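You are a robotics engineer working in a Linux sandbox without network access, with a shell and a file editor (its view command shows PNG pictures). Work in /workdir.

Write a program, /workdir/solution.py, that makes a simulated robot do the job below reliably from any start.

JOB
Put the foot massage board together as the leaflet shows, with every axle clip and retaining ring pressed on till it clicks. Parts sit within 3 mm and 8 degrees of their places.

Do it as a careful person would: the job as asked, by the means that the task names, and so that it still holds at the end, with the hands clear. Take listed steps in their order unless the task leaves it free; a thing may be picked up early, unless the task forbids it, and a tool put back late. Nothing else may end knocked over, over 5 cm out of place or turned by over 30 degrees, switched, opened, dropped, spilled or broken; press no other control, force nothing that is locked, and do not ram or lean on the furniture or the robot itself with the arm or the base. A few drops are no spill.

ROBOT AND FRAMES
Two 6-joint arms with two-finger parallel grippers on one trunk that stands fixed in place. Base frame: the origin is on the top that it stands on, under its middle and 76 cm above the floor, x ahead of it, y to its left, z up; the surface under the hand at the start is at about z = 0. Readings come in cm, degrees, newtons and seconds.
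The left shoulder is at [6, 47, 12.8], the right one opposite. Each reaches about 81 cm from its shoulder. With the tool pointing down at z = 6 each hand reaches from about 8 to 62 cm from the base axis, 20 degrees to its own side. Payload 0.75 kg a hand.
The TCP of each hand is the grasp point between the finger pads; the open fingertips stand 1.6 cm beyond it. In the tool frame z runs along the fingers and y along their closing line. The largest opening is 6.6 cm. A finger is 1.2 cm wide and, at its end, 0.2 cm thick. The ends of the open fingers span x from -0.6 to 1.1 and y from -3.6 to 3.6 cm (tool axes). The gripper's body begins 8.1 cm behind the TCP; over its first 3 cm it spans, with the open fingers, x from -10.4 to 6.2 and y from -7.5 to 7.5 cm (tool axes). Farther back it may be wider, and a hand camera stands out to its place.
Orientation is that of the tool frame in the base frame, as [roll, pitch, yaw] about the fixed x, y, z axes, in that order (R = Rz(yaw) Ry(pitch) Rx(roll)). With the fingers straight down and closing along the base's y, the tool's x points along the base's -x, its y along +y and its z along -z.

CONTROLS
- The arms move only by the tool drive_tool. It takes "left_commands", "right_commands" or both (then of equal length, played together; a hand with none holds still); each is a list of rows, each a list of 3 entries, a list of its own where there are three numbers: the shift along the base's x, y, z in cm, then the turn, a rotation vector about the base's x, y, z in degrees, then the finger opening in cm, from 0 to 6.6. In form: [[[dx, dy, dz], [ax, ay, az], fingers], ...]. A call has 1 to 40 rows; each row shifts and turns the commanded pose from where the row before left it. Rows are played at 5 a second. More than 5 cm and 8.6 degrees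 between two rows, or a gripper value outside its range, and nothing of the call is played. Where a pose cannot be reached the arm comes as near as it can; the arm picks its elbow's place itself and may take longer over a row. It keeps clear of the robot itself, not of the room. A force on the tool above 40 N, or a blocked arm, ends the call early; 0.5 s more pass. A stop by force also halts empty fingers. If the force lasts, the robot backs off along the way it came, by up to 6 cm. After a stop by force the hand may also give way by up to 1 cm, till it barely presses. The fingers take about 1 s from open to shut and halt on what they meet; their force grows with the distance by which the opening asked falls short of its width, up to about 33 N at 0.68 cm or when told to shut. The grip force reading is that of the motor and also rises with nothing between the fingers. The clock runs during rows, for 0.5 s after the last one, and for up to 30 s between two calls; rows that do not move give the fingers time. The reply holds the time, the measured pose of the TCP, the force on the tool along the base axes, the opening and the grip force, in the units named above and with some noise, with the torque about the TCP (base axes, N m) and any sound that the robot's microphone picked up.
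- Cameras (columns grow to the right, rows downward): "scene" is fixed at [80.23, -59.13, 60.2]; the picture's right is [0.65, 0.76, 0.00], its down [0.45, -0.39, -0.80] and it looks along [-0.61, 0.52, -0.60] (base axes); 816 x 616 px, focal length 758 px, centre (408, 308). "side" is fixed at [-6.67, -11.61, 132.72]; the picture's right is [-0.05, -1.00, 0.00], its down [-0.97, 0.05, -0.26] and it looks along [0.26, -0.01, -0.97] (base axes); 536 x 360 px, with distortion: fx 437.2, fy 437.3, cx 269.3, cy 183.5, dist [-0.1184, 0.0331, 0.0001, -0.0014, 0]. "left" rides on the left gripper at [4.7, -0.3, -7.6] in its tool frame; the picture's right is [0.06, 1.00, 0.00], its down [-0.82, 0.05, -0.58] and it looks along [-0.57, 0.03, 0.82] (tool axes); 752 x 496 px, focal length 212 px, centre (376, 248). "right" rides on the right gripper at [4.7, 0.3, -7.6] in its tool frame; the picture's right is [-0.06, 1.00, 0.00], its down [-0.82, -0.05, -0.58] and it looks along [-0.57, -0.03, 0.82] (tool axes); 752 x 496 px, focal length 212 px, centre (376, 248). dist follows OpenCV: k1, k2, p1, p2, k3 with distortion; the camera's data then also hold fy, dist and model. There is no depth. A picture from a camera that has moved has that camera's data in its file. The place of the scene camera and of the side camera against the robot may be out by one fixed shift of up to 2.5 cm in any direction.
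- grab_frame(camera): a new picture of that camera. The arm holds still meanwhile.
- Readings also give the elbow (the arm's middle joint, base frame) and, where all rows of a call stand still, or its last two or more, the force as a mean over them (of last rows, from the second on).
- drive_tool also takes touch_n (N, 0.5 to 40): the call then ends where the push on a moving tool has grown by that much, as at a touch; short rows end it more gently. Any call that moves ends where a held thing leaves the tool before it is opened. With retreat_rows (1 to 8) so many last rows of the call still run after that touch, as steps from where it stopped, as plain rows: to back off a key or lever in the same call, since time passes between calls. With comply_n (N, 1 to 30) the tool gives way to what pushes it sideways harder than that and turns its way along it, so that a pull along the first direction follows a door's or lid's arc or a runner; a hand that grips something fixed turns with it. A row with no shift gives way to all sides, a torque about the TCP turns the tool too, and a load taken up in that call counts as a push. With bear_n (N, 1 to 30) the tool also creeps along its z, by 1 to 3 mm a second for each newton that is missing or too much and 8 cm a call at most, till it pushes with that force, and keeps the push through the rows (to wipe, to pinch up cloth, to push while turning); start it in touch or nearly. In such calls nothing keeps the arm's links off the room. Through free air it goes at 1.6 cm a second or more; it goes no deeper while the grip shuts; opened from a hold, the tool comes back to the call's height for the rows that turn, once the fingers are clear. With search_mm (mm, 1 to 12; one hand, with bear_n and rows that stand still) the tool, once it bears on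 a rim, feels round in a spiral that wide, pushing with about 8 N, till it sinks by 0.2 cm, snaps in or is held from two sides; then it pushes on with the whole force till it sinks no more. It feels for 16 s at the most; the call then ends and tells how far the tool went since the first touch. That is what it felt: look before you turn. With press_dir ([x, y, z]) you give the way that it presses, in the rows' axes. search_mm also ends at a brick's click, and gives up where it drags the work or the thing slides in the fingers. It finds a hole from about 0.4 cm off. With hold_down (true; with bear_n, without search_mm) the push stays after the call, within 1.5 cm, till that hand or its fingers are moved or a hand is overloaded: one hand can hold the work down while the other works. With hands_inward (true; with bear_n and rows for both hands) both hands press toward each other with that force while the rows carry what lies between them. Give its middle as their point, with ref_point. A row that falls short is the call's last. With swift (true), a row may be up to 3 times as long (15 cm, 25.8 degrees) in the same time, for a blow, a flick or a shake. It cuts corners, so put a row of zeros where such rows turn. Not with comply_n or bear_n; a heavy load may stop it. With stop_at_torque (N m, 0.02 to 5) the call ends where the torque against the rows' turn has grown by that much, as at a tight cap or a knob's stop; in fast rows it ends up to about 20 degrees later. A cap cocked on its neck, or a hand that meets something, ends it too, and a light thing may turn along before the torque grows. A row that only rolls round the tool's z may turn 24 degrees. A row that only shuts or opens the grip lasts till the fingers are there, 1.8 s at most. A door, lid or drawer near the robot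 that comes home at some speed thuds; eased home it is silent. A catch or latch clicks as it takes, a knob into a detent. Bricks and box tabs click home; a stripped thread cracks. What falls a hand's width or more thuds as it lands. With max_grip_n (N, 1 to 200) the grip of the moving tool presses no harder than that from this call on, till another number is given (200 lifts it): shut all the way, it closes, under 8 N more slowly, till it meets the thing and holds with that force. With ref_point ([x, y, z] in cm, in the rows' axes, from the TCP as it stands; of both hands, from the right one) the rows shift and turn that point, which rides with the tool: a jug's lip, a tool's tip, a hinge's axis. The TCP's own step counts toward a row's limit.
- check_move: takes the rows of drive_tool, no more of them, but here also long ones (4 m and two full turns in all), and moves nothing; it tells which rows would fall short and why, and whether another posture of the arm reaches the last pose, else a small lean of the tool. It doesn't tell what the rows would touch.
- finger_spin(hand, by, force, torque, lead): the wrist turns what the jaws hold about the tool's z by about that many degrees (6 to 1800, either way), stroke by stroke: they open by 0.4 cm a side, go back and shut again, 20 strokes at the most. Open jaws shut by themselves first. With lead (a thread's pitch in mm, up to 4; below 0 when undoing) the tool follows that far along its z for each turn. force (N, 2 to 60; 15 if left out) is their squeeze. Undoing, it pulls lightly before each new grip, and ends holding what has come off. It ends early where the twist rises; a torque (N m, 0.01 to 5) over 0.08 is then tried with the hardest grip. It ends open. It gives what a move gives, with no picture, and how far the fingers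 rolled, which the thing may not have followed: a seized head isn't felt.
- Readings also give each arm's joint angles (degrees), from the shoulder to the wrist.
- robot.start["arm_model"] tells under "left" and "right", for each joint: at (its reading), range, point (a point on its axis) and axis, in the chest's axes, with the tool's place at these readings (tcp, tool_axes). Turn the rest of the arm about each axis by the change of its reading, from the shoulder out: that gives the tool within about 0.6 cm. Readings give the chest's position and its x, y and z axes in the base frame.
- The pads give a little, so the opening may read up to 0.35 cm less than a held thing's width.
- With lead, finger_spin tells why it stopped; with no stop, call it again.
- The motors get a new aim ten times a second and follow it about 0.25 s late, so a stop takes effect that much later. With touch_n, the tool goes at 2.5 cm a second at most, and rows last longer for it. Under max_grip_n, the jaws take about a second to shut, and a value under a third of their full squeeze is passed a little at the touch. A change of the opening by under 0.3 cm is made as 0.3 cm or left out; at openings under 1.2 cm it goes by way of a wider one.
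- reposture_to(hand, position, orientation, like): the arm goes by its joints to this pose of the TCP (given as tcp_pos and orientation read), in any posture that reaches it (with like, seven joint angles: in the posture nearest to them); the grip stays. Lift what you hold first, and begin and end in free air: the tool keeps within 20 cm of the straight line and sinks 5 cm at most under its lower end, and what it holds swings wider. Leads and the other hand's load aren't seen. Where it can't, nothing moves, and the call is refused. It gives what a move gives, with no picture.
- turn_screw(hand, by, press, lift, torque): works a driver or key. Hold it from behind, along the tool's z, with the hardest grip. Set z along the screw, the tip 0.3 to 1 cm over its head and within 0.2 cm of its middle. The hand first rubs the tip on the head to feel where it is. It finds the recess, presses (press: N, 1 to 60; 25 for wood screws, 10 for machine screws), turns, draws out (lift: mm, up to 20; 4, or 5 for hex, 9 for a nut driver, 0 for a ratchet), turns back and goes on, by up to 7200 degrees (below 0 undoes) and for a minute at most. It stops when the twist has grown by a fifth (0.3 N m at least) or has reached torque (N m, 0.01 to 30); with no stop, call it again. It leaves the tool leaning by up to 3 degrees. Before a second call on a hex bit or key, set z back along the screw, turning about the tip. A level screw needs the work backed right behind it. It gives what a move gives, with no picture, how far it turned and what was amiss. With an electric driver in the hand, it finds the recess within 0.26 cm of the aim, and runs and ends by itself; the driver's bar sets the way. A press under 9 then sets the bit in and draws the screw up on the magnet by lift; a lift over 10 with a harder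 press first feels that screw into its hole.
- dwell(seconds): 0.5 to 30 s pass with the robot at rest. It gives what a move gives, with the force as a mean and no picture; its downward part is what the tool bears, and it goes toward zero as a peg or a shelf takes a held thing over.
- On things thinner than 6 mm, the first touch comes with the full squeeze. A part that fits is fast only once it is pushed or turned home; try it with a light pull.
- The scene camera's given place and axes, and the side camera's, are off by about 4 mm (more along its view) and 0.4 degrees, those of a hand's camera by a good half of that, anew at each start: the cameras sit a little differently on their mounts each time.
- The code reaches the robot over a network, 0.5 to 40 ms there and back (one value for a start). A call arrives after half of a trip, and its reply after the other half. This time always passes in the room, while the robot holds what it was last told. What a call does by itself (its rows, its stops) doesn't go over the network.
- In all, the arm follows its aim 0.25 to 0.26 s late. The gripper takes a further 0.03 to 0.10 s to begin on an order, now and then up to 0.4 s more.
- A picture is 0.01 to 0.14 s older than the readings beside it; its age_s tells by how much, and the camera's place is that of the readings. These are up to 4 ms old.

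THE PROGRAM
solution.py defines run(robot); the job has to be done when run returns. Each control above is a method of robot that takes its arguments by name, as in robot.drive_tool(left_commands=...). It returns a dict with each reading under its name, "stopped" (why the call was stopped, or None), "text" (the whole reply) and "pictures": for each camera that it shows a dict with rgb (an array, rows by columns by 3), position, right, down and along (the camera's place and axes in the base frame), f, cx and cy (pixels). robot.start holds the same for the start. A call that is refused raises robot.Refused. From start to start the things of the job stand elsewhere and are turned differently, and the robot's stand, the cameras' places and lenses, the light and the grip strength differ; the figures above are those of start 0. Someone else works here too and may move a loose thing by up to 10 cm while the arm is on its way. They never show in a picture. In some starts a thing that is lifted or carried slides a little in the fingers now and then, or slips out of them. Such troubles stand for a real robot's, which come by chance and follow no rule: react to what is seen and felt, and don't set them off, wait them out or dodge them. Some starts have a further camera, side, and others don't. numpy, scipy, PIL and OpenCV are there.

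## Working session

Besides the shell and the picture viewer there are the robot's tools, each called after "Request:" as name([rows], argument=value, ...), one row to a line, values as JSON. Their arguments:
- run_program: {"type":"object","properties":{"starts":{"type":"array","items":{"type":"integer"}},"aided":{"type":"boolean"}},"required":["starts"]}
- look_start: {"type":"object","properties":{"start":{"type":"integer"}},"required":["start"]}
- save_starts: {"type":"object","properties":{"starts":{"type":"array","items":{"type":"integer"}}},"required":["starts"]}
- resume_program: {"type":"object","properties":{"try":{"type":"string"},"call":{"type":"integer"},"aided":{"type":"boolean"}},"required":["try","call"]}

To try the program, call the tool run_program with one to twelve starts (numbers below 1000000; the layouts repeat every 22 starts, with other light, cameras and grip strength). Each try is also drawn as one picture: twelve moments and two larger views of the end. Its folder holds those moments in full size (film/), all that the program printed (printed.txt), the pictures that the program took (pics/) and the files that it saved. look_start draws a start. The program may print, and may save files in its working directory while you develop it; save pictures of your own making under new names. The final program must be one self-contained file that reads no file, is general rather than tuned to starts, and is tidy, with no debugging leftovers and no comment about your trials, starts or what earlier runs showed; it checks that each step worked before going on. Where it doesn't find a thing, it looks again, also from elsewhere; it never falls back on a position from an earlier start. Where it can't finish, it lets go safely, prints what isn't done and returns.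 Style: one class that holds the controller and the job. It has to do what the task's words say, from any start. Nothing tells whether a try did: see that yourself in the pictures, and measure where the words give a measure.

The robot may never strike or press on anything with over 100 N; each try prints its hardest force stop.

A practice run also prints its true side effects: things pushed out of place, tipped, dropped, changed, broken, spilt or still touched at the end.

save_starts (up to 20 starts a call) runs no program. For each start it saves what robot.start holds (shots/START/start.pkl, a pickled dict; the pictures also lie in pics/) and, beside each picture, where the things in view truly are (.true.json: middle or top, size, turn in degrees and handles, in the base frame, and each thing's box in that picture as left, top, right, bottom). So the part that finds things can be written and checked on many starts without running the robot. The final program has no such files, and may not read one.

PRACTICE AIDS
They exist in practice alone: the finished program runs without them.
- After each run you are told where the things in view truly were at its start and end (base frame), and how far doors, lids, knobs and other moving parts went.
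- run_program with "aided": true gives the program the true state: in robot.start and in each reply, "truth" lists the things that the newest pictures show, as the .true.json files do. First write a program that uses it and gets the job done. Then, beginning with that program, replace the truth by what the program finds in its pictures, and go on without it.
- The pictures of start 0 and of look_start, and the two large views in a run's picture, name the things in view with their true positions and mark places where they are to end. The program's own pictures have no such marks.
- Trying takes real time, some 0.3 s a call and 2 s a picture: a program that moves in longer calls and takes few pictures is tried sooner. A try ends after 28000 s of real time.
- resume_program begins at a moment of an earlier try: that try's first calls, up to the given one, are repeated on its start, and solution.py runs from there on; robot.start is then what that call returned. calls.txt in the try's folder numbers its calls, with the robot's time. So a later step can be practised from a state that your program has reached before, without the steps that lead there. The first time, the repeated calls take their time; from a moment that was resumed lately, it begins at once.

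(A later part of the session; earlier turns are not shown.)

View /workdir/view/a.png

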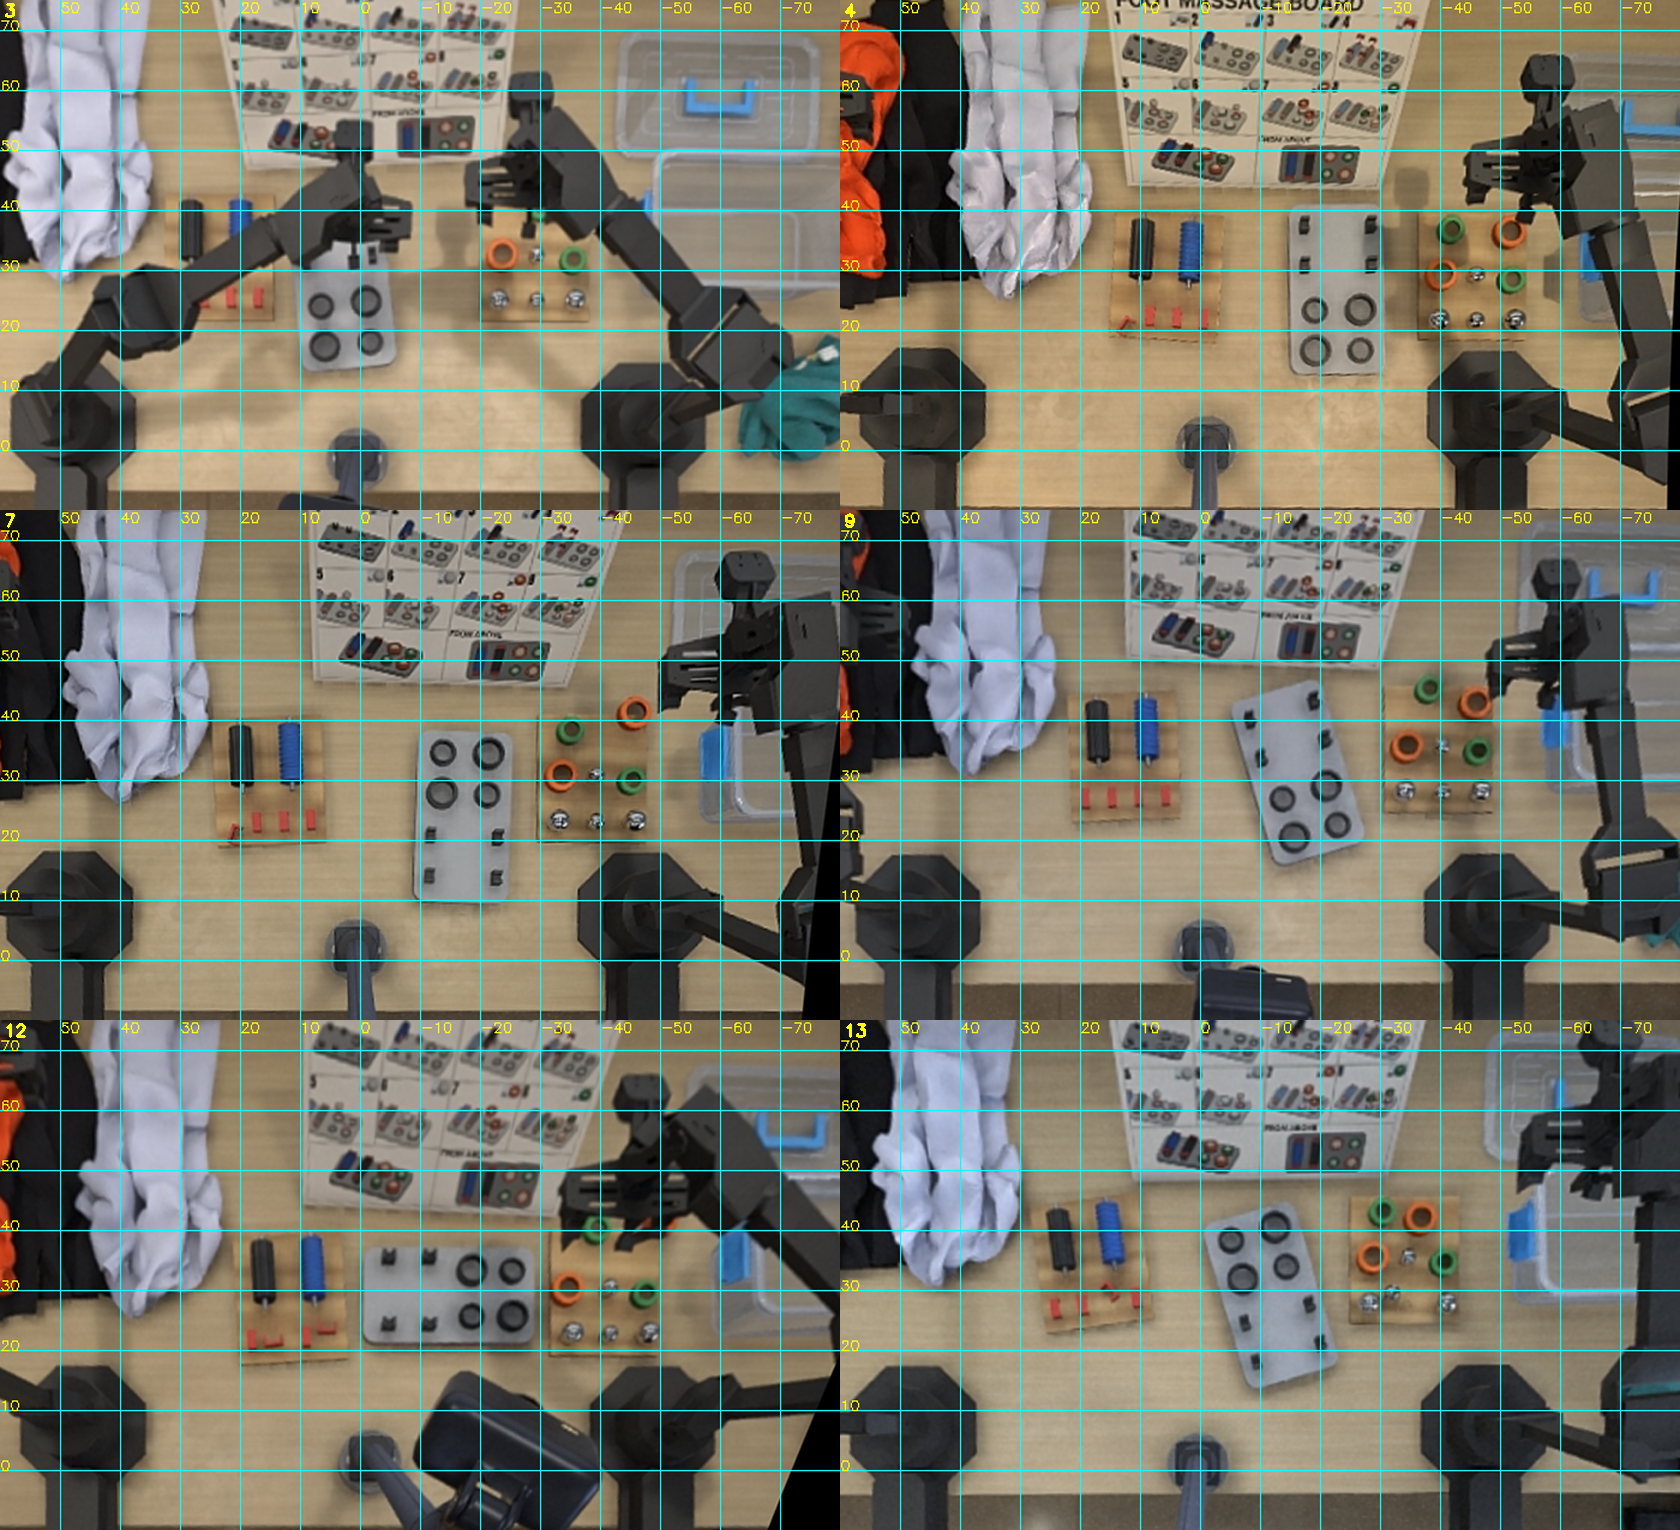

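```bash
cd /workdir; ls; ls tools runs; cat solution.py; wc -l tools/*.py
```

```text
pics
runs
shots
solution.py
start0
tools
view
runs:
003_start5
004_start5
005_start5
006_start10
006_start14
006_start3
007_start5

tools:
__pycache__
ba.py
ba2.py
ba3.py
calib.py
crop.py
errfit.py
errs.py
ex.py
kin.py
mont.py
ov.py
plot.py
truth.py
vis.py
import sys; sys.path.insert(0,'/workdir/tools')
from ex import *
np.set_printoptions(suppress=True,linewidth=200,precision=2)
def run(robot):
    x=X(robot); h='right'; A=x.arm[h]
    def show(t):
        l=x.last; q=A.q(l); tau=A.fk(q)[1].T@np.r_[np.array(l['right_contact_force'])*.573,l['right_ft_torque']]
        print(t,l['time'],l['right_tcp_pos'],l['right_orientation'],'F',l['right_contact_force'],'lag',A.ik(x.cmd[h],q)-q,'tau',tau,l['stopped'] or '')
    x.go(h,down([28,-12,20]),g=0)
    T=down([33.5,-12,6]); x.go(h,T); show('hover'); x.pic(h)
    for z in [4.5,4,3.5,3,2.5,2,1.5,1,0,-1,-2,-3]:
        T[2,3]=z; x.path(h,[T,T,T]); show(z)
        if x.last['stopped'] or x.last['right_contact_force'][2]>30: break
    x.pic(h)
    T[2,3]=6; x.go(h,T); show('up'); x.pic(h)
    x.path(h,[T]*10,bear_n=10); show('bear10'); print(x.last['text'].split('\n')[0],x.last['text'].split('\n')[-1]); x.pic(h)
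    x.path(h,[T]*10,bear_n=25); show('bear25'); x.pic(h)
    x.path(h,[T]*3); show('still')
    T[2,3]+=3; x.go(h,T); show('up3')
    T[2,3]+=3; x.go(h,T); show('up3')
    T[2,3]-=10; x.go(h,T,touch_n=5); show('touch'); print(x.last['text'])
    x.path(h,[T]*3); show('still')
    T[2,3]+=3; x.go(h,T); show('up3')
    T[2,3]+=3; x.go(h,T); show('up3')
    x.save()
   20 tools/ba.py
   23 tools/ba2.py
   45 tools/ba3.py
   42 tools/calib.py
   12 tools/crop.py
   35 tools/errfit.py
   16 tools/errs.py
   28 tools/ex.py
   35 tools/kin.py
   19 tools/mont.py
    9 tools/ov.py
   19 tools/plot.py
   11 tools/truth.py
  164 tools/vis.py
  478 total
```

```bash
cd /workdir; cat tools/kin.py tools/ex.py tools/vis.py
```

```text
import numpy as np
from scipy.spatial.transform import Rotation as Rot
J=[0,1,3,4,5,6]
def rv(v): return Rot.from_rotvec(v).as_matrix()
def pose(p,R):
    T=np.eye(4); T[:3,:3]=R; T[:3,3]=p; return T
def rpy(a): return Rot.from_euler('xyz',a,degrees=True).as_matrix()
def read(d,h): return pose(d[h+'_tcp_pos'],rpy(d[h+'_orientation']))
def err(A,B):
    "B relative to A: shift cm, rotvec deg (base axes)"
    return np.r_[B[:3,3]-A[:3,3],Rot.from_matrix(B[:3,:3]@A[:3,:3].T).as_rotvec(degrees=True)]
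class Arm:
    def __init__(s,start,h):
        m=start['arm_model'][h]; s.h=h
        c=np.array([0,0,12.8])
        s.q0=np.array(m['at'])[J]; s.pt=np.array(m['point'])[J]+c
        s.ax=np.array(m['axis'])[J]; s.ax/=np.linalg.norm(s.ax,axis=1)[:,None]
        s.rng=np.array(m['range'])[J]
        s.T0=pose(np.array(m['tcp'])+c,Rot.from_matrix(np.array(m['tool_axes']).T).as_matrix())
    def fk(s,q):
        T=np.eye(4); pts=[];axs=[]
        for p,a,d in zip(s.pt,s.ax,np.radians(q-s.q0)):
            pts.append(T[:3,:3]@p+T[:3,3]); axs.append(T[:3,:3]@a)
            R=rv(a*d); T=T@pose(p-R@p,R)
        T=T@s.T0; pts=np.array(pts); axs=np.array(axs)
        return T,np.vstack([np.radians(np.cross(axs,T[:3,3]-pts).T),axs.T])
    def ik(s,T,q):
        q=np.array(q,float)
        for i in range(30):
            A,Jm=s.fk(q); e=err(A,T)
            if np.abs(e).max()<1e-4: break
            d=np.linalg.solve(Jm.T@Jm+1e-5*np.eye(6),Jm.T@e); q+=d*min(1,20/np.abs(d).max())
        return q
    def q(s,d): return s.ik(read(d,s.h),np.array(d[s.h+'_joint angles'])[J])
def down(p,yaw=180,tilt=(0,0,0)): return pose(p,rv(np.radians(tilt))@rpy([180,0,yaw]))
import numpy as np, pickle
from kin import *
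class X:
    def __init__(s,robot):
        s.r=robot; s.last=robot.start; s.log=[]; s.n=0
        s.arm={h:Arm(robot.start,h) for h in('left','right')}
        s.cmd={h:read(robot.start,h) for h in s.arm}; s.g={h:6.6 for h in s.arm}
    def note(s,**k):
        d={a:b for a,b in s.last.items() if a not in('pictures','text','arm_model')}
        d.update(k); d['cmd']={h:T.copy() for h,T in s.cmd.items()}; d['n']=s.n; s.log.append(d)
    def path(s,h,Ts,g=None,tag=None,**kw):
        if g is not None: s.g[h]=g
        rows=[]
        for T in Ts:
            e=err(s.cmd[h],T); n=int(max(1,np.ceil(np.linalg.norm(e[:3])/3.5),np.ceil(np.linalg.norm(e[3:])/8)))
            rows+=[[list(e[:3]/n),list(e[3:]/n),s.g[h]]]*n; s.cmd[h]=T.copy()
        for i in range(0,len(rows),40):
            s.last=s.r.drive_tool(**{h+'_commands':rows[i:i+40]},**kw); s.n+=1
        s.note(h=h,tag=tag)
        return s.last
    def go(s,h,T,**k): return s.path(h,[T],**k)
    def pic(s,c):
        r=s.r.grab_frame(camera=c); s.n+=1; p=r['pictures'][c]
        s.log[-1]['pic']={k:v for k,v in p.items() if k!='rgb'}; s.log[-1]['file']=f'pics/{s.n:03d}_{c}.png'; s.log[-1]['truth']=r.get('truth')
        return p
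    def save(s):
        st={a:b for a,b in s.r.start.items() if a!='pictures'}
        pickle.dump((st,s.log),open('log.pkl','wb'))
import cv2, numpy as np
from kin import *
def campose(p): 
    R=np.array([p['right'],p['down'],p['along']]).T
    return pose(p['position'],Rot.from_matrix(R).as_matrix())
def xf(T,P): return P@T[:3,:3].T+T[:3,3]
F,CX,CY=212.4,375.5,247.5
def proj(Q): return Q[...,:2]/Q[...,2:]*F+(CX,CY)
def box(c,s): return np.array([[x,y,z] for x in(-.5,.5) for y in(-.5,.5) for z in(-.5,.5)])*s+c
def circ(r,z,c=(0,0),n=40):
    a=np.arange(n)*2*np.pi/n
    return np.c_[c[0]+r*np.cos(a),c[1]+r*np.sin(a),np.full(n,z)]
def hull(Q):
    front=Q[:,2]>1.0
    if front.sum()==0: return None
    if not front.all():
        a,b=Q[front][:,None],Q[~front][None]
        Q=np.vstack([Q[front],(a+(b-a)*((a[...,2:]-1.0)/(a[...,2:]-b[...,2:]))).reshape(-1,3)])
    idx=cv2.convexHull(proj(Q).astype(np.float32),returnPoints=False)[:,0]
    return Q[idx]
def fill(mask,H,v=1):
    if H is not None: cv2.fillConvexPoly(mask,np.round(proj(H)*8).astype(np.int32),v,8,3)
    return mask
def at(img,uv):
    u=np.clip(np.round(uv[...,0]).astype(int),0,img.shape[1]-1); v=np.clip(np.round(uv[...,1]).astype(int),0,img.shape[0]-1)
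    return img[v,u]
def edge_samples(H,step):
    A,B=H,np.roll(H,-1,0); a,b=proj(A),proj(B); d=b-a; L=np.linalg.norm(d,axis=1)+1e-9
    cum=np.r_[0,np.cumsum(L)]; s=np.arange(step/2,cum[-1],step); i=np.searchsorted(cum,s)-1
    t=(s-cum[i])/L[i]; t=t*A[i,2]/(t*A[i,2]+(1-t)*B[i,2])
    return A[i]+t[:,None]*(B[i]-A[i]),np.c_[d[i,1],-d[i,0]]/L[i,None]
def silhouette(shape,M,size=(496,752)):
    "shape: list of (verts, hole_rims)"
    mask=np.zeros(size,np.uint8); hs=[]
    for verts,rims in shape:
        H=hull(xf(M,verts))
        if H is None: continue
        hs.append((H,1))
        if rims:
            hole=np.ones(size,np.uint8)
            for r in rims:
                G=hull(xf(M,r)); hole&=fill(np.zeros(size,np.uint8),G)
                if G is not None: hs.append((G,-1))
            mask|=fill(np.zeros(size,np.uint8),H)&~cv2.erode(hole,None,iterations=0)
        else: fill(mask,H)
    return mask,hs
def outline(shape,M,hide=None,step=3.):
    mask,hs=silhouette(shape,M)
    if not hs: return np.zeros((0,3)),np.zeros((0,2))
    S=[edge_samples(H,step) for H,_ in hs]
    Q=np.vstack([s[0] for s in S]); N=np.vstack([s[1]*k for s,(_,k) in zip(S,hs)])
    uv=proj(Q); ok=(uv>3).all(1)&(uv<(748,492)).all(1)
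    ok&=(at(mask,uv+1.6*N)==0)&(at(mask,uv+3*N)==0)&(at(mask,uv-1.6*N)>0)
    if hide is not None: ok&=(at(hide,uv)==0)&(at(hide,uv+3*N)==0)&(at(hide,uv-3*N)==0)
    return Q[ok],N[ok]
def sample(img,uv): 
    uv=uv.astype(np.float32); return cv2.remap(img,uv[...,0],uv[...,1],cv2.INTER_LINEAR,borderMode=cv2.BORDER_REPLICATE)
def find_edges(cmap,rgb,uv,N,reach,thr=.25):
    s=np.arange(-reach-1.5,reach+1.6,.5)
    prof=sample(cmap,uv[:,None]+s[None,:,None]*N[:,None])
    g=prof[:,:-6]-prof[:,6:]; sc=s[3:-3]
    g2=prof[:,2:-4]-prof[:,4:-2]
    k=np.argmax((g+g2)*(1-.5*(sc/(reach+.5))**2),1); i=np.arange(len(uv)); s0=sc[k]; ok=g[i,k]>thr
    t=np.linspace(-1.75,1.75,8)
    C=sample(rgb,uv[:,None]+(s0[:,None]+t)[...,None]*N[:,None])
    d=C[:,0]-C[:,-1]; u=np.clip(((C-C[:,-1:])*d[:,None]).sum(2)/((d*d).sum(1)[:,None]+1e-6),0,1)
    return s0-1.75+.5*(u.sum(1)-.5),ok
def jac(Q,N):
    "d(normal pixel shift)/d(point in camera)"
    return F/Q[:,2:]*np.c_[N,-(N*Q[:,:2]).sum(1)/Q[:,2]]
def load(run):
    import pickle
    st,L=pickle.load(open(f'/workdir/runs/{run}/log.pkl','rb'))
    import glob,json
    fs=sorted(glob.glob(f'/workdir/runs/{run}/pics/*.png')); fs=[f for f in fs if '/000_' not in f]
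    L2=[l for l in L if 'pic' in l]
    assert len(fs)==len(L2),(len(fs),len(L2))
    for l,f in zip(L2,fs): l['file']=f
    return st,L2
def frustum(*levels): return np.array([[sx*w,y,z] for z,w,y0,y1 in levels for sx in(-1,1) for y in(y0,y1)],float)
FINGER=[frustum((1.75,.32,0,.45),(-4.2,2.25,0,5.0)),frustum((-1.3,1.3,2,4.2),(-2.3,1.8,2,5.3),(-4.2,2.2,2,5.3)),frustum((-3.9,2.6,0,5.3),(-7,3.2,0,7))]
def finger_mask(M,g):
    m=np.zeros((496,752),np.uint8)
    for v in FINGER:
        for s in(1,-1): fill(m,hull(xf(M,(v+[0,g/2,0])*[1,s,1])))
    m[462:]=1
    return cv2.dilate(m,np.ones((7,7),np.uint8))
G0=dict(hx=14,hy=7.8,pb=0,pt=2,top=1.6,cr=2.0,f1=-9.8,f2=-3.3,fy=5.35,fw=2.1,fd=1.35,ft=4.7,sw=.9,sz=3.5,c1=3.6,c2=10.2,cy=3.7,
  LR=2.5,Lh=2.5,Ln=2.15,Lt=3.2,Li=1.9,SR=2.1,Sh=2.3,Sn=1.75,St=2.9,Si=1.5)
def board_shapes(g):
    dark=[]
    for X in(g['f1'],g['f2']):
        for Y in(g['fy'],-g['fy']):
            dark.append((box((X,Y,(g['top']+g['sz'])/2),(g['fw'],g['fd'],g['sz']-g['top'])),None))
            for s in(1,-1): dark.append((box((X+s*(g['fw']+g['sw'])/4,Y,(g['top']+g['ft'])/2),((g['fw']-g['sw'])/2,g['fd'],g['ft']-g['top'])),None))
    for k,c in(('L',(g['c1'],g['cy'])),('L',(g['c2'],-g['cy'])),('S',(g['c1'],-g['cy'])),('S',(g['c2'],g['cy']))):
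        rims=[circ(g[k+'i'],g['top'],c),circ(g[k+'i'],g[k+'t'],c)]
        dark.append((np.vstack([circ(g[k+'R'],g['top'],c),circ(g[k+'R'],g[k+'h'],c)]),rims))
        dark.append((np.vstack([circ(g[k+'n'],g['top'],c),circ(g[k+'n'],g[k+'t'],c)]),rims))
    r=g['cr']; o=np.vstack([circ(r,0,(sx*(g['hx']-r),sy*(g['hy']-r)),24) for sx in(1,-1) for sy in(1,-1)])
    return dark,[(np.vstack([o+[0,0,g['pb']],o+[0,0,g['pt']]]),None)]
def maps(im):
    rgb=im[...,::-1].astype(np.float32); s=rgb.sum(2)+12
    return rgb,dict(dark=-np.log(s),grey=5*(rgb[...,2]-rgb[...,0])/s)
def matches(shape,M,cmap,rgb,hide,reach,thr):
    Q,N=outline(shape,M,hide)
    if len(Q)==0: return Q,N,np.zeros(0),np.zeros(0,bool)
    d,ok=find_edges(cmap,rgb,proj(Q),N,reach,thr)
    return Q,N,d,ok
def fit_board(im,M,hide,g,reaches=(16,12,8,5,3,2,2)):
    dark,plate=board_shapes(g); rgb,mp=maps(im)
    for r in reaches:
        dm=cv2.dilate(silhouette(dark,M)[0],np.ones((3,3),np.uint8))
        a=matches(dark,M,mp['dark'],rgb,hide,r,.4); b=matches(plate,M,mp['grey'],rgb,hide|dm,r,.2)
        Q,N,d,ok=[np.concatenate(x) for x in zip(a,b)]
        if ok.sum()<20: return M,None
        Jp=jac(Q[ok],N[ok]); Jm=np.c_[Jp,np.cross(Q[ok],Jp)]; x=np.zeros(6)
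        for i in range(6):
            res=d[ok]-Jm@x; w=1/(1+(res/max(.4,r/(2+i)))**2)
            x=np.linalg.solve(Jm.T@(Jm*w[:,None])+np.diag([1]*3+[100]*3),Jm.T@(w*d[ok]))
        M=pose(x[:3],rv(x[3:]))@M
    return M,(Q,N,d,ok,len(a[0]))
def draw(im,info,k=2):
    o=cv2.resize(im,None,fx=k,fy=k,interpolation=cv2.INTER_CUBIC); Q,N,d,ok=info[:4]
    for p,a,b in zip(proj(Q),d,ok):
        cv2.circle(o,tuple(np.round(((p+.5)*k-.5)*8).astype(int)),8,(0,255,0) if b and abs(a)<.7 else (0,255,255) if b else (0,0,255),-1,cv2.LINE_AA,3)
    return o
def board_truth(l):
    t=[t for t in l['truth'] if t['name']=='massage board']
    return pose([*t[0]['centre'][:2],0],rpy([0,0,t[0]['yaw']])) if t else None
def polygon(H):
    a=proj(H); d=np.roll(a,-1,0)-a; n=np.c_[d[:,1],-d[:,0]]/(np.linalg.norm(d,axis=1)[:,None]+1e-9)
    return n,(n*a).sum(1),a.min(0)-5,a.max(0)+5
def silhouette2(shape,M):
    out=[]
    for verts,rims in shape:
        hs=[hull(xf(M,v)) for v in [verts,*(rims or [])]]
        if hs[0] is None: continue
        if any(h is None for h in hs): hs=hs[:1]
        out.append([(h,polygon(h)) for h in hs])
    return out
def distance(sil,uv):
    best=np.full(len(uv),5.)
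    for (_,(n,o,lo,hi)),*rims in sil:
        i=np.flatnonzero((uv[:,0]>lo[0])&(uv[:,0]<hi[0])&(uv[:,1]>lo[1])&(uv[:,1]<hi[1]))
        if len(i)==0: continue
        d=(uv[i]@n.T-o).max(1)
        if rims: d=np.maximum(d,-np.max([(uv[i]@r[0].T-r[1]).max(1) for _,r in rims],0))
        best[i]=np.minimum(best[i],d)
    return best
def valid(sil,uv,N,hide):
    ok=(uv>3).all(1)&(uv<(748,492)).all(1)
    if hide is not None: ok&=(at(hide,uv)==0)&(at(hide,uv+3*N)==0)&(at(hide,uv-3*N)==0)
    i=np.flatnonzero(ok); u,n=uv[i],N[i]
    d=distance(sil,np.vstack([u,u+2.5*n,u-1.5*n])).reshape(3,-1)
    ok[i]=(abs(d[0])<.05)&(d[1]>1.8)&(d[2]<-.3)
    return ok
def outline(shape,M,hide=None,step=3.):
    sil=silhouette2(shape,M)
    if not sil: return np.zeros((0,3)),np.zeros((0,2))
    S=[(*edge_samples(h,step),1 if k==0 else -1) for s in sil for k,(h,_) in enumerate(s)]
    Q=np.vstack([s[0] for s in S]); N=np.vstack([s[1]*s[2] for s in S]); ok=valid(sil,proj(Q),N,hide)
    return Q[ok],N[ok]
G1={'hx': 13.944, 'hy': 7.743, 'pb': 0.187, 'pt': 1.893, 'top': 2.0, 'cr': 1.968, 'f1': -10.0, 'f2': -3.5, 'fy': 5.4, 'fw': 2.17, 'fd': 1.39, 'ft': 4.63, 'sw': 0.92, 'sz': 3.69, 'c1': 3.6, 'c2': 10.2, 'cy': 3.7, 'LR': 2.55, 'Lh': 2.92, 'Ln': 2.155, 'Lt': 3.48, 'Li': 1.855, 'SR': 2.15, 'Sh': 2.52, 'Sn': 1.76, 'St': 3.08, 'Si': 1.455}
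```

View /workdir/start0/pics/000_scene.png

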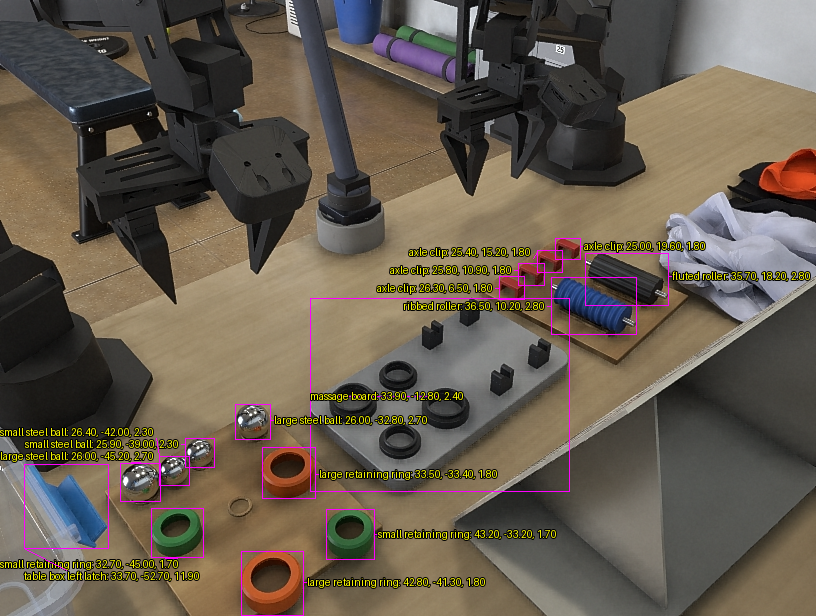

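```bash
cd /workdir; ls runs/004_start5/pics | grep png | tr '\n' ' '; cat tools/mont.py tools/crop.py tools/truth.py tools/errfit.py tools/ba3.py; cat shots/0/pics/000_scene.true.json | head -c 1500; ls shots/0 shots/0/pics
```

```text
000_left.png 000_right.png 000_scene.png 000_side.png 004_left.png 034_left.png 037_left.png 039_left.png 041_left.png 044_left.png 046_left.png 050_right.png 052_right.png 054_right.png 056_right.png 057_scene.png import sys, cv2, numpy as np
def montage(imgs, cols, scale=1.0, labels=None):
    ims=[]
    for i,im in enumerate(imgs):
        if isinstance(im,str): im=cv2.imread(im)
        if scale!=1: im=cv2.resize(im,None,fx=scale,fy=scale,interpolation=cv2.INTER_AREA if scale<1 else cv2.INTER_CUBIC)
        else: im=im.copy()
        if labels: cv2.putText(im,str(labels[i]),(4,16),cv2.FONT_HERSHEY_SIMPLEX,0.55,(0,255,255),2)
        ims.append(im)
    h=max(i.shape[0] for i in ims); w=max(i.shape[1] for i in ims)
    rows=(len(ims)+cols-1)//cols
    out=np.zeros((rows*h,cols*w,3),np.uint8)
    for k,im in enumerate(ims):
        r,c=divmod(k,cols); out[r*h:r*h+im.shape[0],c*w:c*w+im.shape[1]]=im
    return out
if __name__=='__main__':
    out,cols,scale=sys.argv[1],int(sys.argv[2]),float(sys.argv[3])
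    fs=sys.argv[4:]
    cv2.imwrite(out,montage(fs,cols,scale,[f.split('/')[-1][:-4] if 'shots' not in f else f.split('/')[1] for f in fs]))
import sys,cv2,numpy as np
def crop(f,x0,y0,x1,y1,k,gamma=1.0,grid=20):
    im=cv2.imread(f) if isinstance(f,str) else f
    c=im[y0:y1,x0:x1]
    c=(255*(c/255.)**gamma).astype(np.uint8)
    c=cv2.resize(c,None,fx=k,fy=k,interpolation=cv2.INTER_CUBIC)
    if grid:
        for x in range((x0//grid+1)*grid,x1,grid):
            X=int((x-x0+.5)*k); cv2.line(c,(X,0),(X,8),(0,255,255),1); cv2.putText(c,str(x),(X-12,20),0,.4,(0,255,255),1)
        for y in range((y0//grid+1)*grid,y1,grid):
            Y=int((y-y0+.5)*k); cv2.line(c,(0,Y),(8,Y),(0,255,255),1); cv2.putText(c,str(y),(9,Y+4),0,.4,(0,255,255),1)
    return c
import json,glob,pickle
import numpy as np
def truth(s):
    out=[]
    for c in ['scene','side','left','right']:
        try: t=json.load(open(f'/workdir/shots/{s}/pics/000_{c}.true.json'))['things']
        except FileNotFoundError: continue
        for x in t:
            if not any(o['name']==x['name'] and o['centre']==x['centre'] for o in out): out.append(x)
    return out
def start(s): return pickle.load(open(f'/workdir/shots/{s}/start.pkl','rb'))
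import sys; sys.path.insert(0,'/workdir/tools')
from vis import *; import pickle
np.set_printoptions(suppress=True,linewidth=200,precision=2)
O=pickle.load(open('/workdir/view/E.pkl','rb'))
def skew(v): return np.array([[0,-v[2],v[1]],[v[2],0,-v[0]],[-v[1],v[0],0]])
def design(o,mode):
    Jm=o['arm'].fk(o['q'])[1]; R=o['Tr'][:3,:3]; cols=[Jm]; sig=[3]*6
    cols.append(np.block([[R,np.zeros((3,3))],[np.zeros((3,3)),R]])); sig+=[.3]*3+[1]*3
    p=o['Tr'][:3,3]-o['B'][:3,3]
    cols.append(np.array([[1,0,0,0,0,0],[0,1,0,0,0,0],[-p[1]/57.3,p[0]/57.3,0,0,0,1]]).T); sig+=[.03,.03,.3]
    if mode>=1:
        q=np.radians(o['q']); 
        for j,f in((1,np.sin(q[1])-.45),(2,np.sin(q[1]+q[2])-.95),(2,Jm[2,2]/.5-1),(1,Jm[2,1]/.7+1),(4,Jm[2,4]/.3),(3,Jm[2,3]/.3)): cols.append(Jm[:,j:j+1]*f); sig+=[1]
    if mode>=2:
        cols.append(Jm*(o['q']-[60,25,75,0,80,0])/57.3); sig+=[1]*6
    return np.hstack(cols),np.array(sig)
for run in ['006_start3','006_start14','006_start10']:
  for h in('left','right'):
    S=[o for o in O if o['run']==run and o['h']==h and o['qual']>.75]
    if len(S)<8: continue
    W=np.array([1/.04]*3+[1/.15]*3)
    for mode in(0,1,2):
        D=[design(o,mode) for o in S]; A=np.vstack([d[0]*W[:,None] for d in D]); sig=D[0][1]
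        e=np.concatenate([err(o['Tr'],o['Tt'])*W for o in S]); w=np.ones(len(e))
        for i in range(5):
            x=np.linalg.solve(A.T@(A*w[:,None])+np.diag(1/sig**2),A.T@(w*e)); r=e-A@x; w=1/(1+(r/2)**2)
        r=r.reshape(-1,6)/W
        print(run,h,mode,len(S),'rms',np.sqrt((r**2).mean(0)),'dq',x[:6],'tool',x[6:12],x[15:])
S=[o for o in O if o['run']=='005_start5']
from plot import *; from mont import montage
ims=[]
for j in range(6):
    s=[o for o in S if o['tag']==('j',j)]; e=np.array([err(o['Tr'],o['Tt']) for o in s]); e-=e.mean(0)
    ims.append(panel([(range(len(s)),e[:,k]) for k in range(3)],f'j{j} pos err')); ims.append(panel([(range(len(s)),e[:,k]) for k in range(3,6)],f'j{j} rot err'))
cv2.imwrite('/workdir/view/a.png',montage(ims,4,.9))
import sys; sys.path.insert(0,'/workdir/tools')
from calib import *; import pickle; from mont import montage; from ov import *
def rod(r,a,b): return np.vstack([circ(r,a,n=24),circ(r,b,n=24)])[:,[2,0,1]]
def clip(g): return [(box((0,0,g['h']/2-g['p']/2),(g['l'],g['w'],g['p'])),None)]+[(box((s*(g['l']-g['t'])/2,0,0),(g['t'],g['w'],g['h'])),None) for s in(1,-1)]
def ring(g): return [(np.vstack([circ(g['R'],-g['h']/2),circ(g['R'],g['h']/2-g['c']),circ(g['r'],g['h']/2)]),[circ(g['i'],g['h']/2),circ(g['j'],g['h']/2-g['lip']),circ(g['k'],-g['h']/2)])]
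def roller(g): return [(rod(g['R'],-g['L'],g['L']),None)]
def cm(im):
    rgb=im[...,::-1].astype(np.float32); l=np.log(rgb+8); a=l[...,0]-l[...,1]; b=l[...,2]-l[...,1]
    return rgb,dict(red=a,orange=a-.5*b,green=-a,blue=b-a,dark=-np.log(rgb.sum(2)+12))
K={'axle clip':(clip,dict(l=3.1,w=1.4,h=1.7,p=.5,t=.4),'red',['w','h','p','t']),
 'large retaining ring':(ring,dict(R=2.55,h=1.9,c=.3,r=2.25,i=1.55,j=1.55,lip=.4,k=2.2),'orange',['h','c','r','i','lip']),
 'small retaining ring':(ring,dict(R=2.15,h=1.7,c=.3,r=1.85,i=1.2,j=1.2,lip=.4,k=1.8),'green',['h','c','r','i','lip']),
 'ribbed roller':(roller,dict(R=1.8,L=4.4),'blue',['R']),'fluted roller':(roller,dict(R=1.8,L=4.4),'dark',['R'])}
O=pickle.load(open('/workdir/view/V.pkl','rb')); V=[]
for v in O:
    if v['q']<.7: continue
    l=v['l'];h=l['h']; im=cv2.imread(l['file']); hide=cv2.dilate(finger_mask(np.linalg.inv(v['C'])@read(l,h),l[h+'_finger_gap']),np.ones((9,9),np.uint8))
    M,info=fit_board(im,v['M'],hide,G1,(5,3,2,2)); V.append((l,M@np.linalg.inv(v['B']),hide))
ims=[]
for name,(fn,g,cl,keys) in K.items():
    if fn is roller: keys=['R','L']
    W=[]
    for l,C,hide in V:
        for t in l['truth']:
            if t['name']!=name or (t['tilt'] and fn is not roller): continue
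            M=C@pose(t['centre'],rpy([0,0,t['yaw']+(90 if fn is roller else 0)])); uv=proj(xf(M,box((0,0,0),(3,3,2))))
            if M[2,3]<3 or np.linalg.norm(M[:3,3])>24 or (uv<0).any() or (uv>(752,496)).any() or at(hide,uv).any(): continue
            W.append([l['file'],M,hide,M.copy()])
    W=W[::max(1,len(W)//25)]
    for it,r in enumerate([6,4,3,2,2,2]):
        S=fn(g); DD=dshape(fn,g,keys); B=[];U=[]
        for w in W:
            rgb,mp=cm(cv2.imread(w[0])); a=rows(S,*DD,w[1],mp[cl],rgb,w[2],r,.2,2.)
            if a is None or len(a[2])<15: continue
            Jp=a[0][:,:3]; A=np.c_[Jp@w[1][:3,:2],np.cross(a[5]-w[1][:3,3],Jp)@w[1][:3,2]]
            B.append((A,np.c_[a[1],np.ones(len(A))],a[2])); U.append(w)
        x,xs,res=solve(B,len(keys)+1,r/5)
        for k,d in zip(keys,x): g[k]+=d*(it>0)
        if fn is ring: g['j']=g['i']
        for w,p in zip(U,xs): w[1]=w[1]@pose([p[0],p[1],0],rv([0,0,p[2]]))
    print(name,len(U),np.median(abs(res)).round(2),'bias',x[-1].round(2),{k:round(float(a),2) for k,a in g.items()})
    U.sort(key=lambda w:w[1][2,3])
    for w in U[:3]:
        Q,N=outline(fn(g),w[1],w[2]); b=bbox(np.eye(4),Q,12); ims.append(wire(cv2.imread(w[0]),np.eye(4),[Q],b,k=380/max(b[2]-b[0],b[3]-b[1]),gamma=.8))
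cv2.imwrite('/workdir/view/a.png',montage(ims,5))
{"time_s": 0.0, "things": [{"name": "massage board", "centre": [33.9, -12.8, 2.4], "size": [28.0, 15.6, 4.7], "yaw": -87.0, "tilt": 0, "foot_top_z": [0.0, 4.7], "box": [310, 298, 569, 491]}, {"name": "ribbed roller", "centre": [36.5, 10.2, 2.8], "size": [3.7, 3.7, 12.0], "yaw": -84.0, "tilt": 90, "foot_top_z": [0.8, 4.7], "box": [551, 277, 636, 334]}, {"name": "fluted roller", "centre": [35.7, 18.2, 2.8], "size": [3.7, 3.7, 12.0], "yaw": -84.0, "tilt": 90, "foot_top_z": [0.8, 4.7], "box": [585, 253, 668, 305]}, {"name": "large steel ball", "centre": [26.0, -32.8, 2.7], "size": [3.6, 3.6, 3.6], "yaw": -90.0, "tilt": 0, "foot_top_z": [0.9, 4.5], "box": [235, 404, 270, 439]}, {"name": "large steel ball", "centre": [26.0, -45.2, 2.7], "size": [3.6, 3.6, 3.6], "yaw": -90.0, "tilt": 1, "foot_top_z": [0.9, 4.5], "box": [120, 463, 160, 501]}, {"name": "small steel ball", "centre": [25.9, -39.0, 2.3], "size": [2.8, 2.8, 2.8], "yaw": -90.0, "tilt": 2, "foot_top_z": [0.8, 3.8], "box": [185, 438, 214, 467]}, {"name": "small steel ball", "centre": [26.4, -42.0, 2.3], "size": [2.8, 2.8, 2.8], "yaw": 153.0, "tilt": 106, "foot_top_z": [0.0, 4.6], "box": [159, 456, 189, 485]}, {"name": "axle clip", "centre": [25.0, 19.6, 1.8], "size": [3.1, 1.4, 1.7], "yaw": 6.0, "tilt": 0, "foot_top_z": [0.9, 2.6], "box": [555, 238, 580, 259]}, {"name": "axle clip", "centre": [25.4, 15.2, 1.8], "size": [3.1, 1.4, 1.7], "yaw": 6.0, "tilt": 0, "foot_top_z": [0.9, 2.6], "box": [537, 250, 562, 272]}, {"name": "ashots/0:
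pics
start.pkl

shots/0/pics:
000_left.json
000_left.png
000_left.true.json
000_right.json
000_right.png
000_right.true.json
000_scene.json
000_scene.png
000_scene.true.json
000_side.json
000_side.png
000_side.true.json
```

```bash
cd /workdir; python tools/mont.py view/a.png 2 1 runs/004_start5/pics/{037_left,044_left,050_right,054_right}.png; ls view
```

```text
E.pkl
V.pkl
V2.pkl
a.png
b.png
c.png
```

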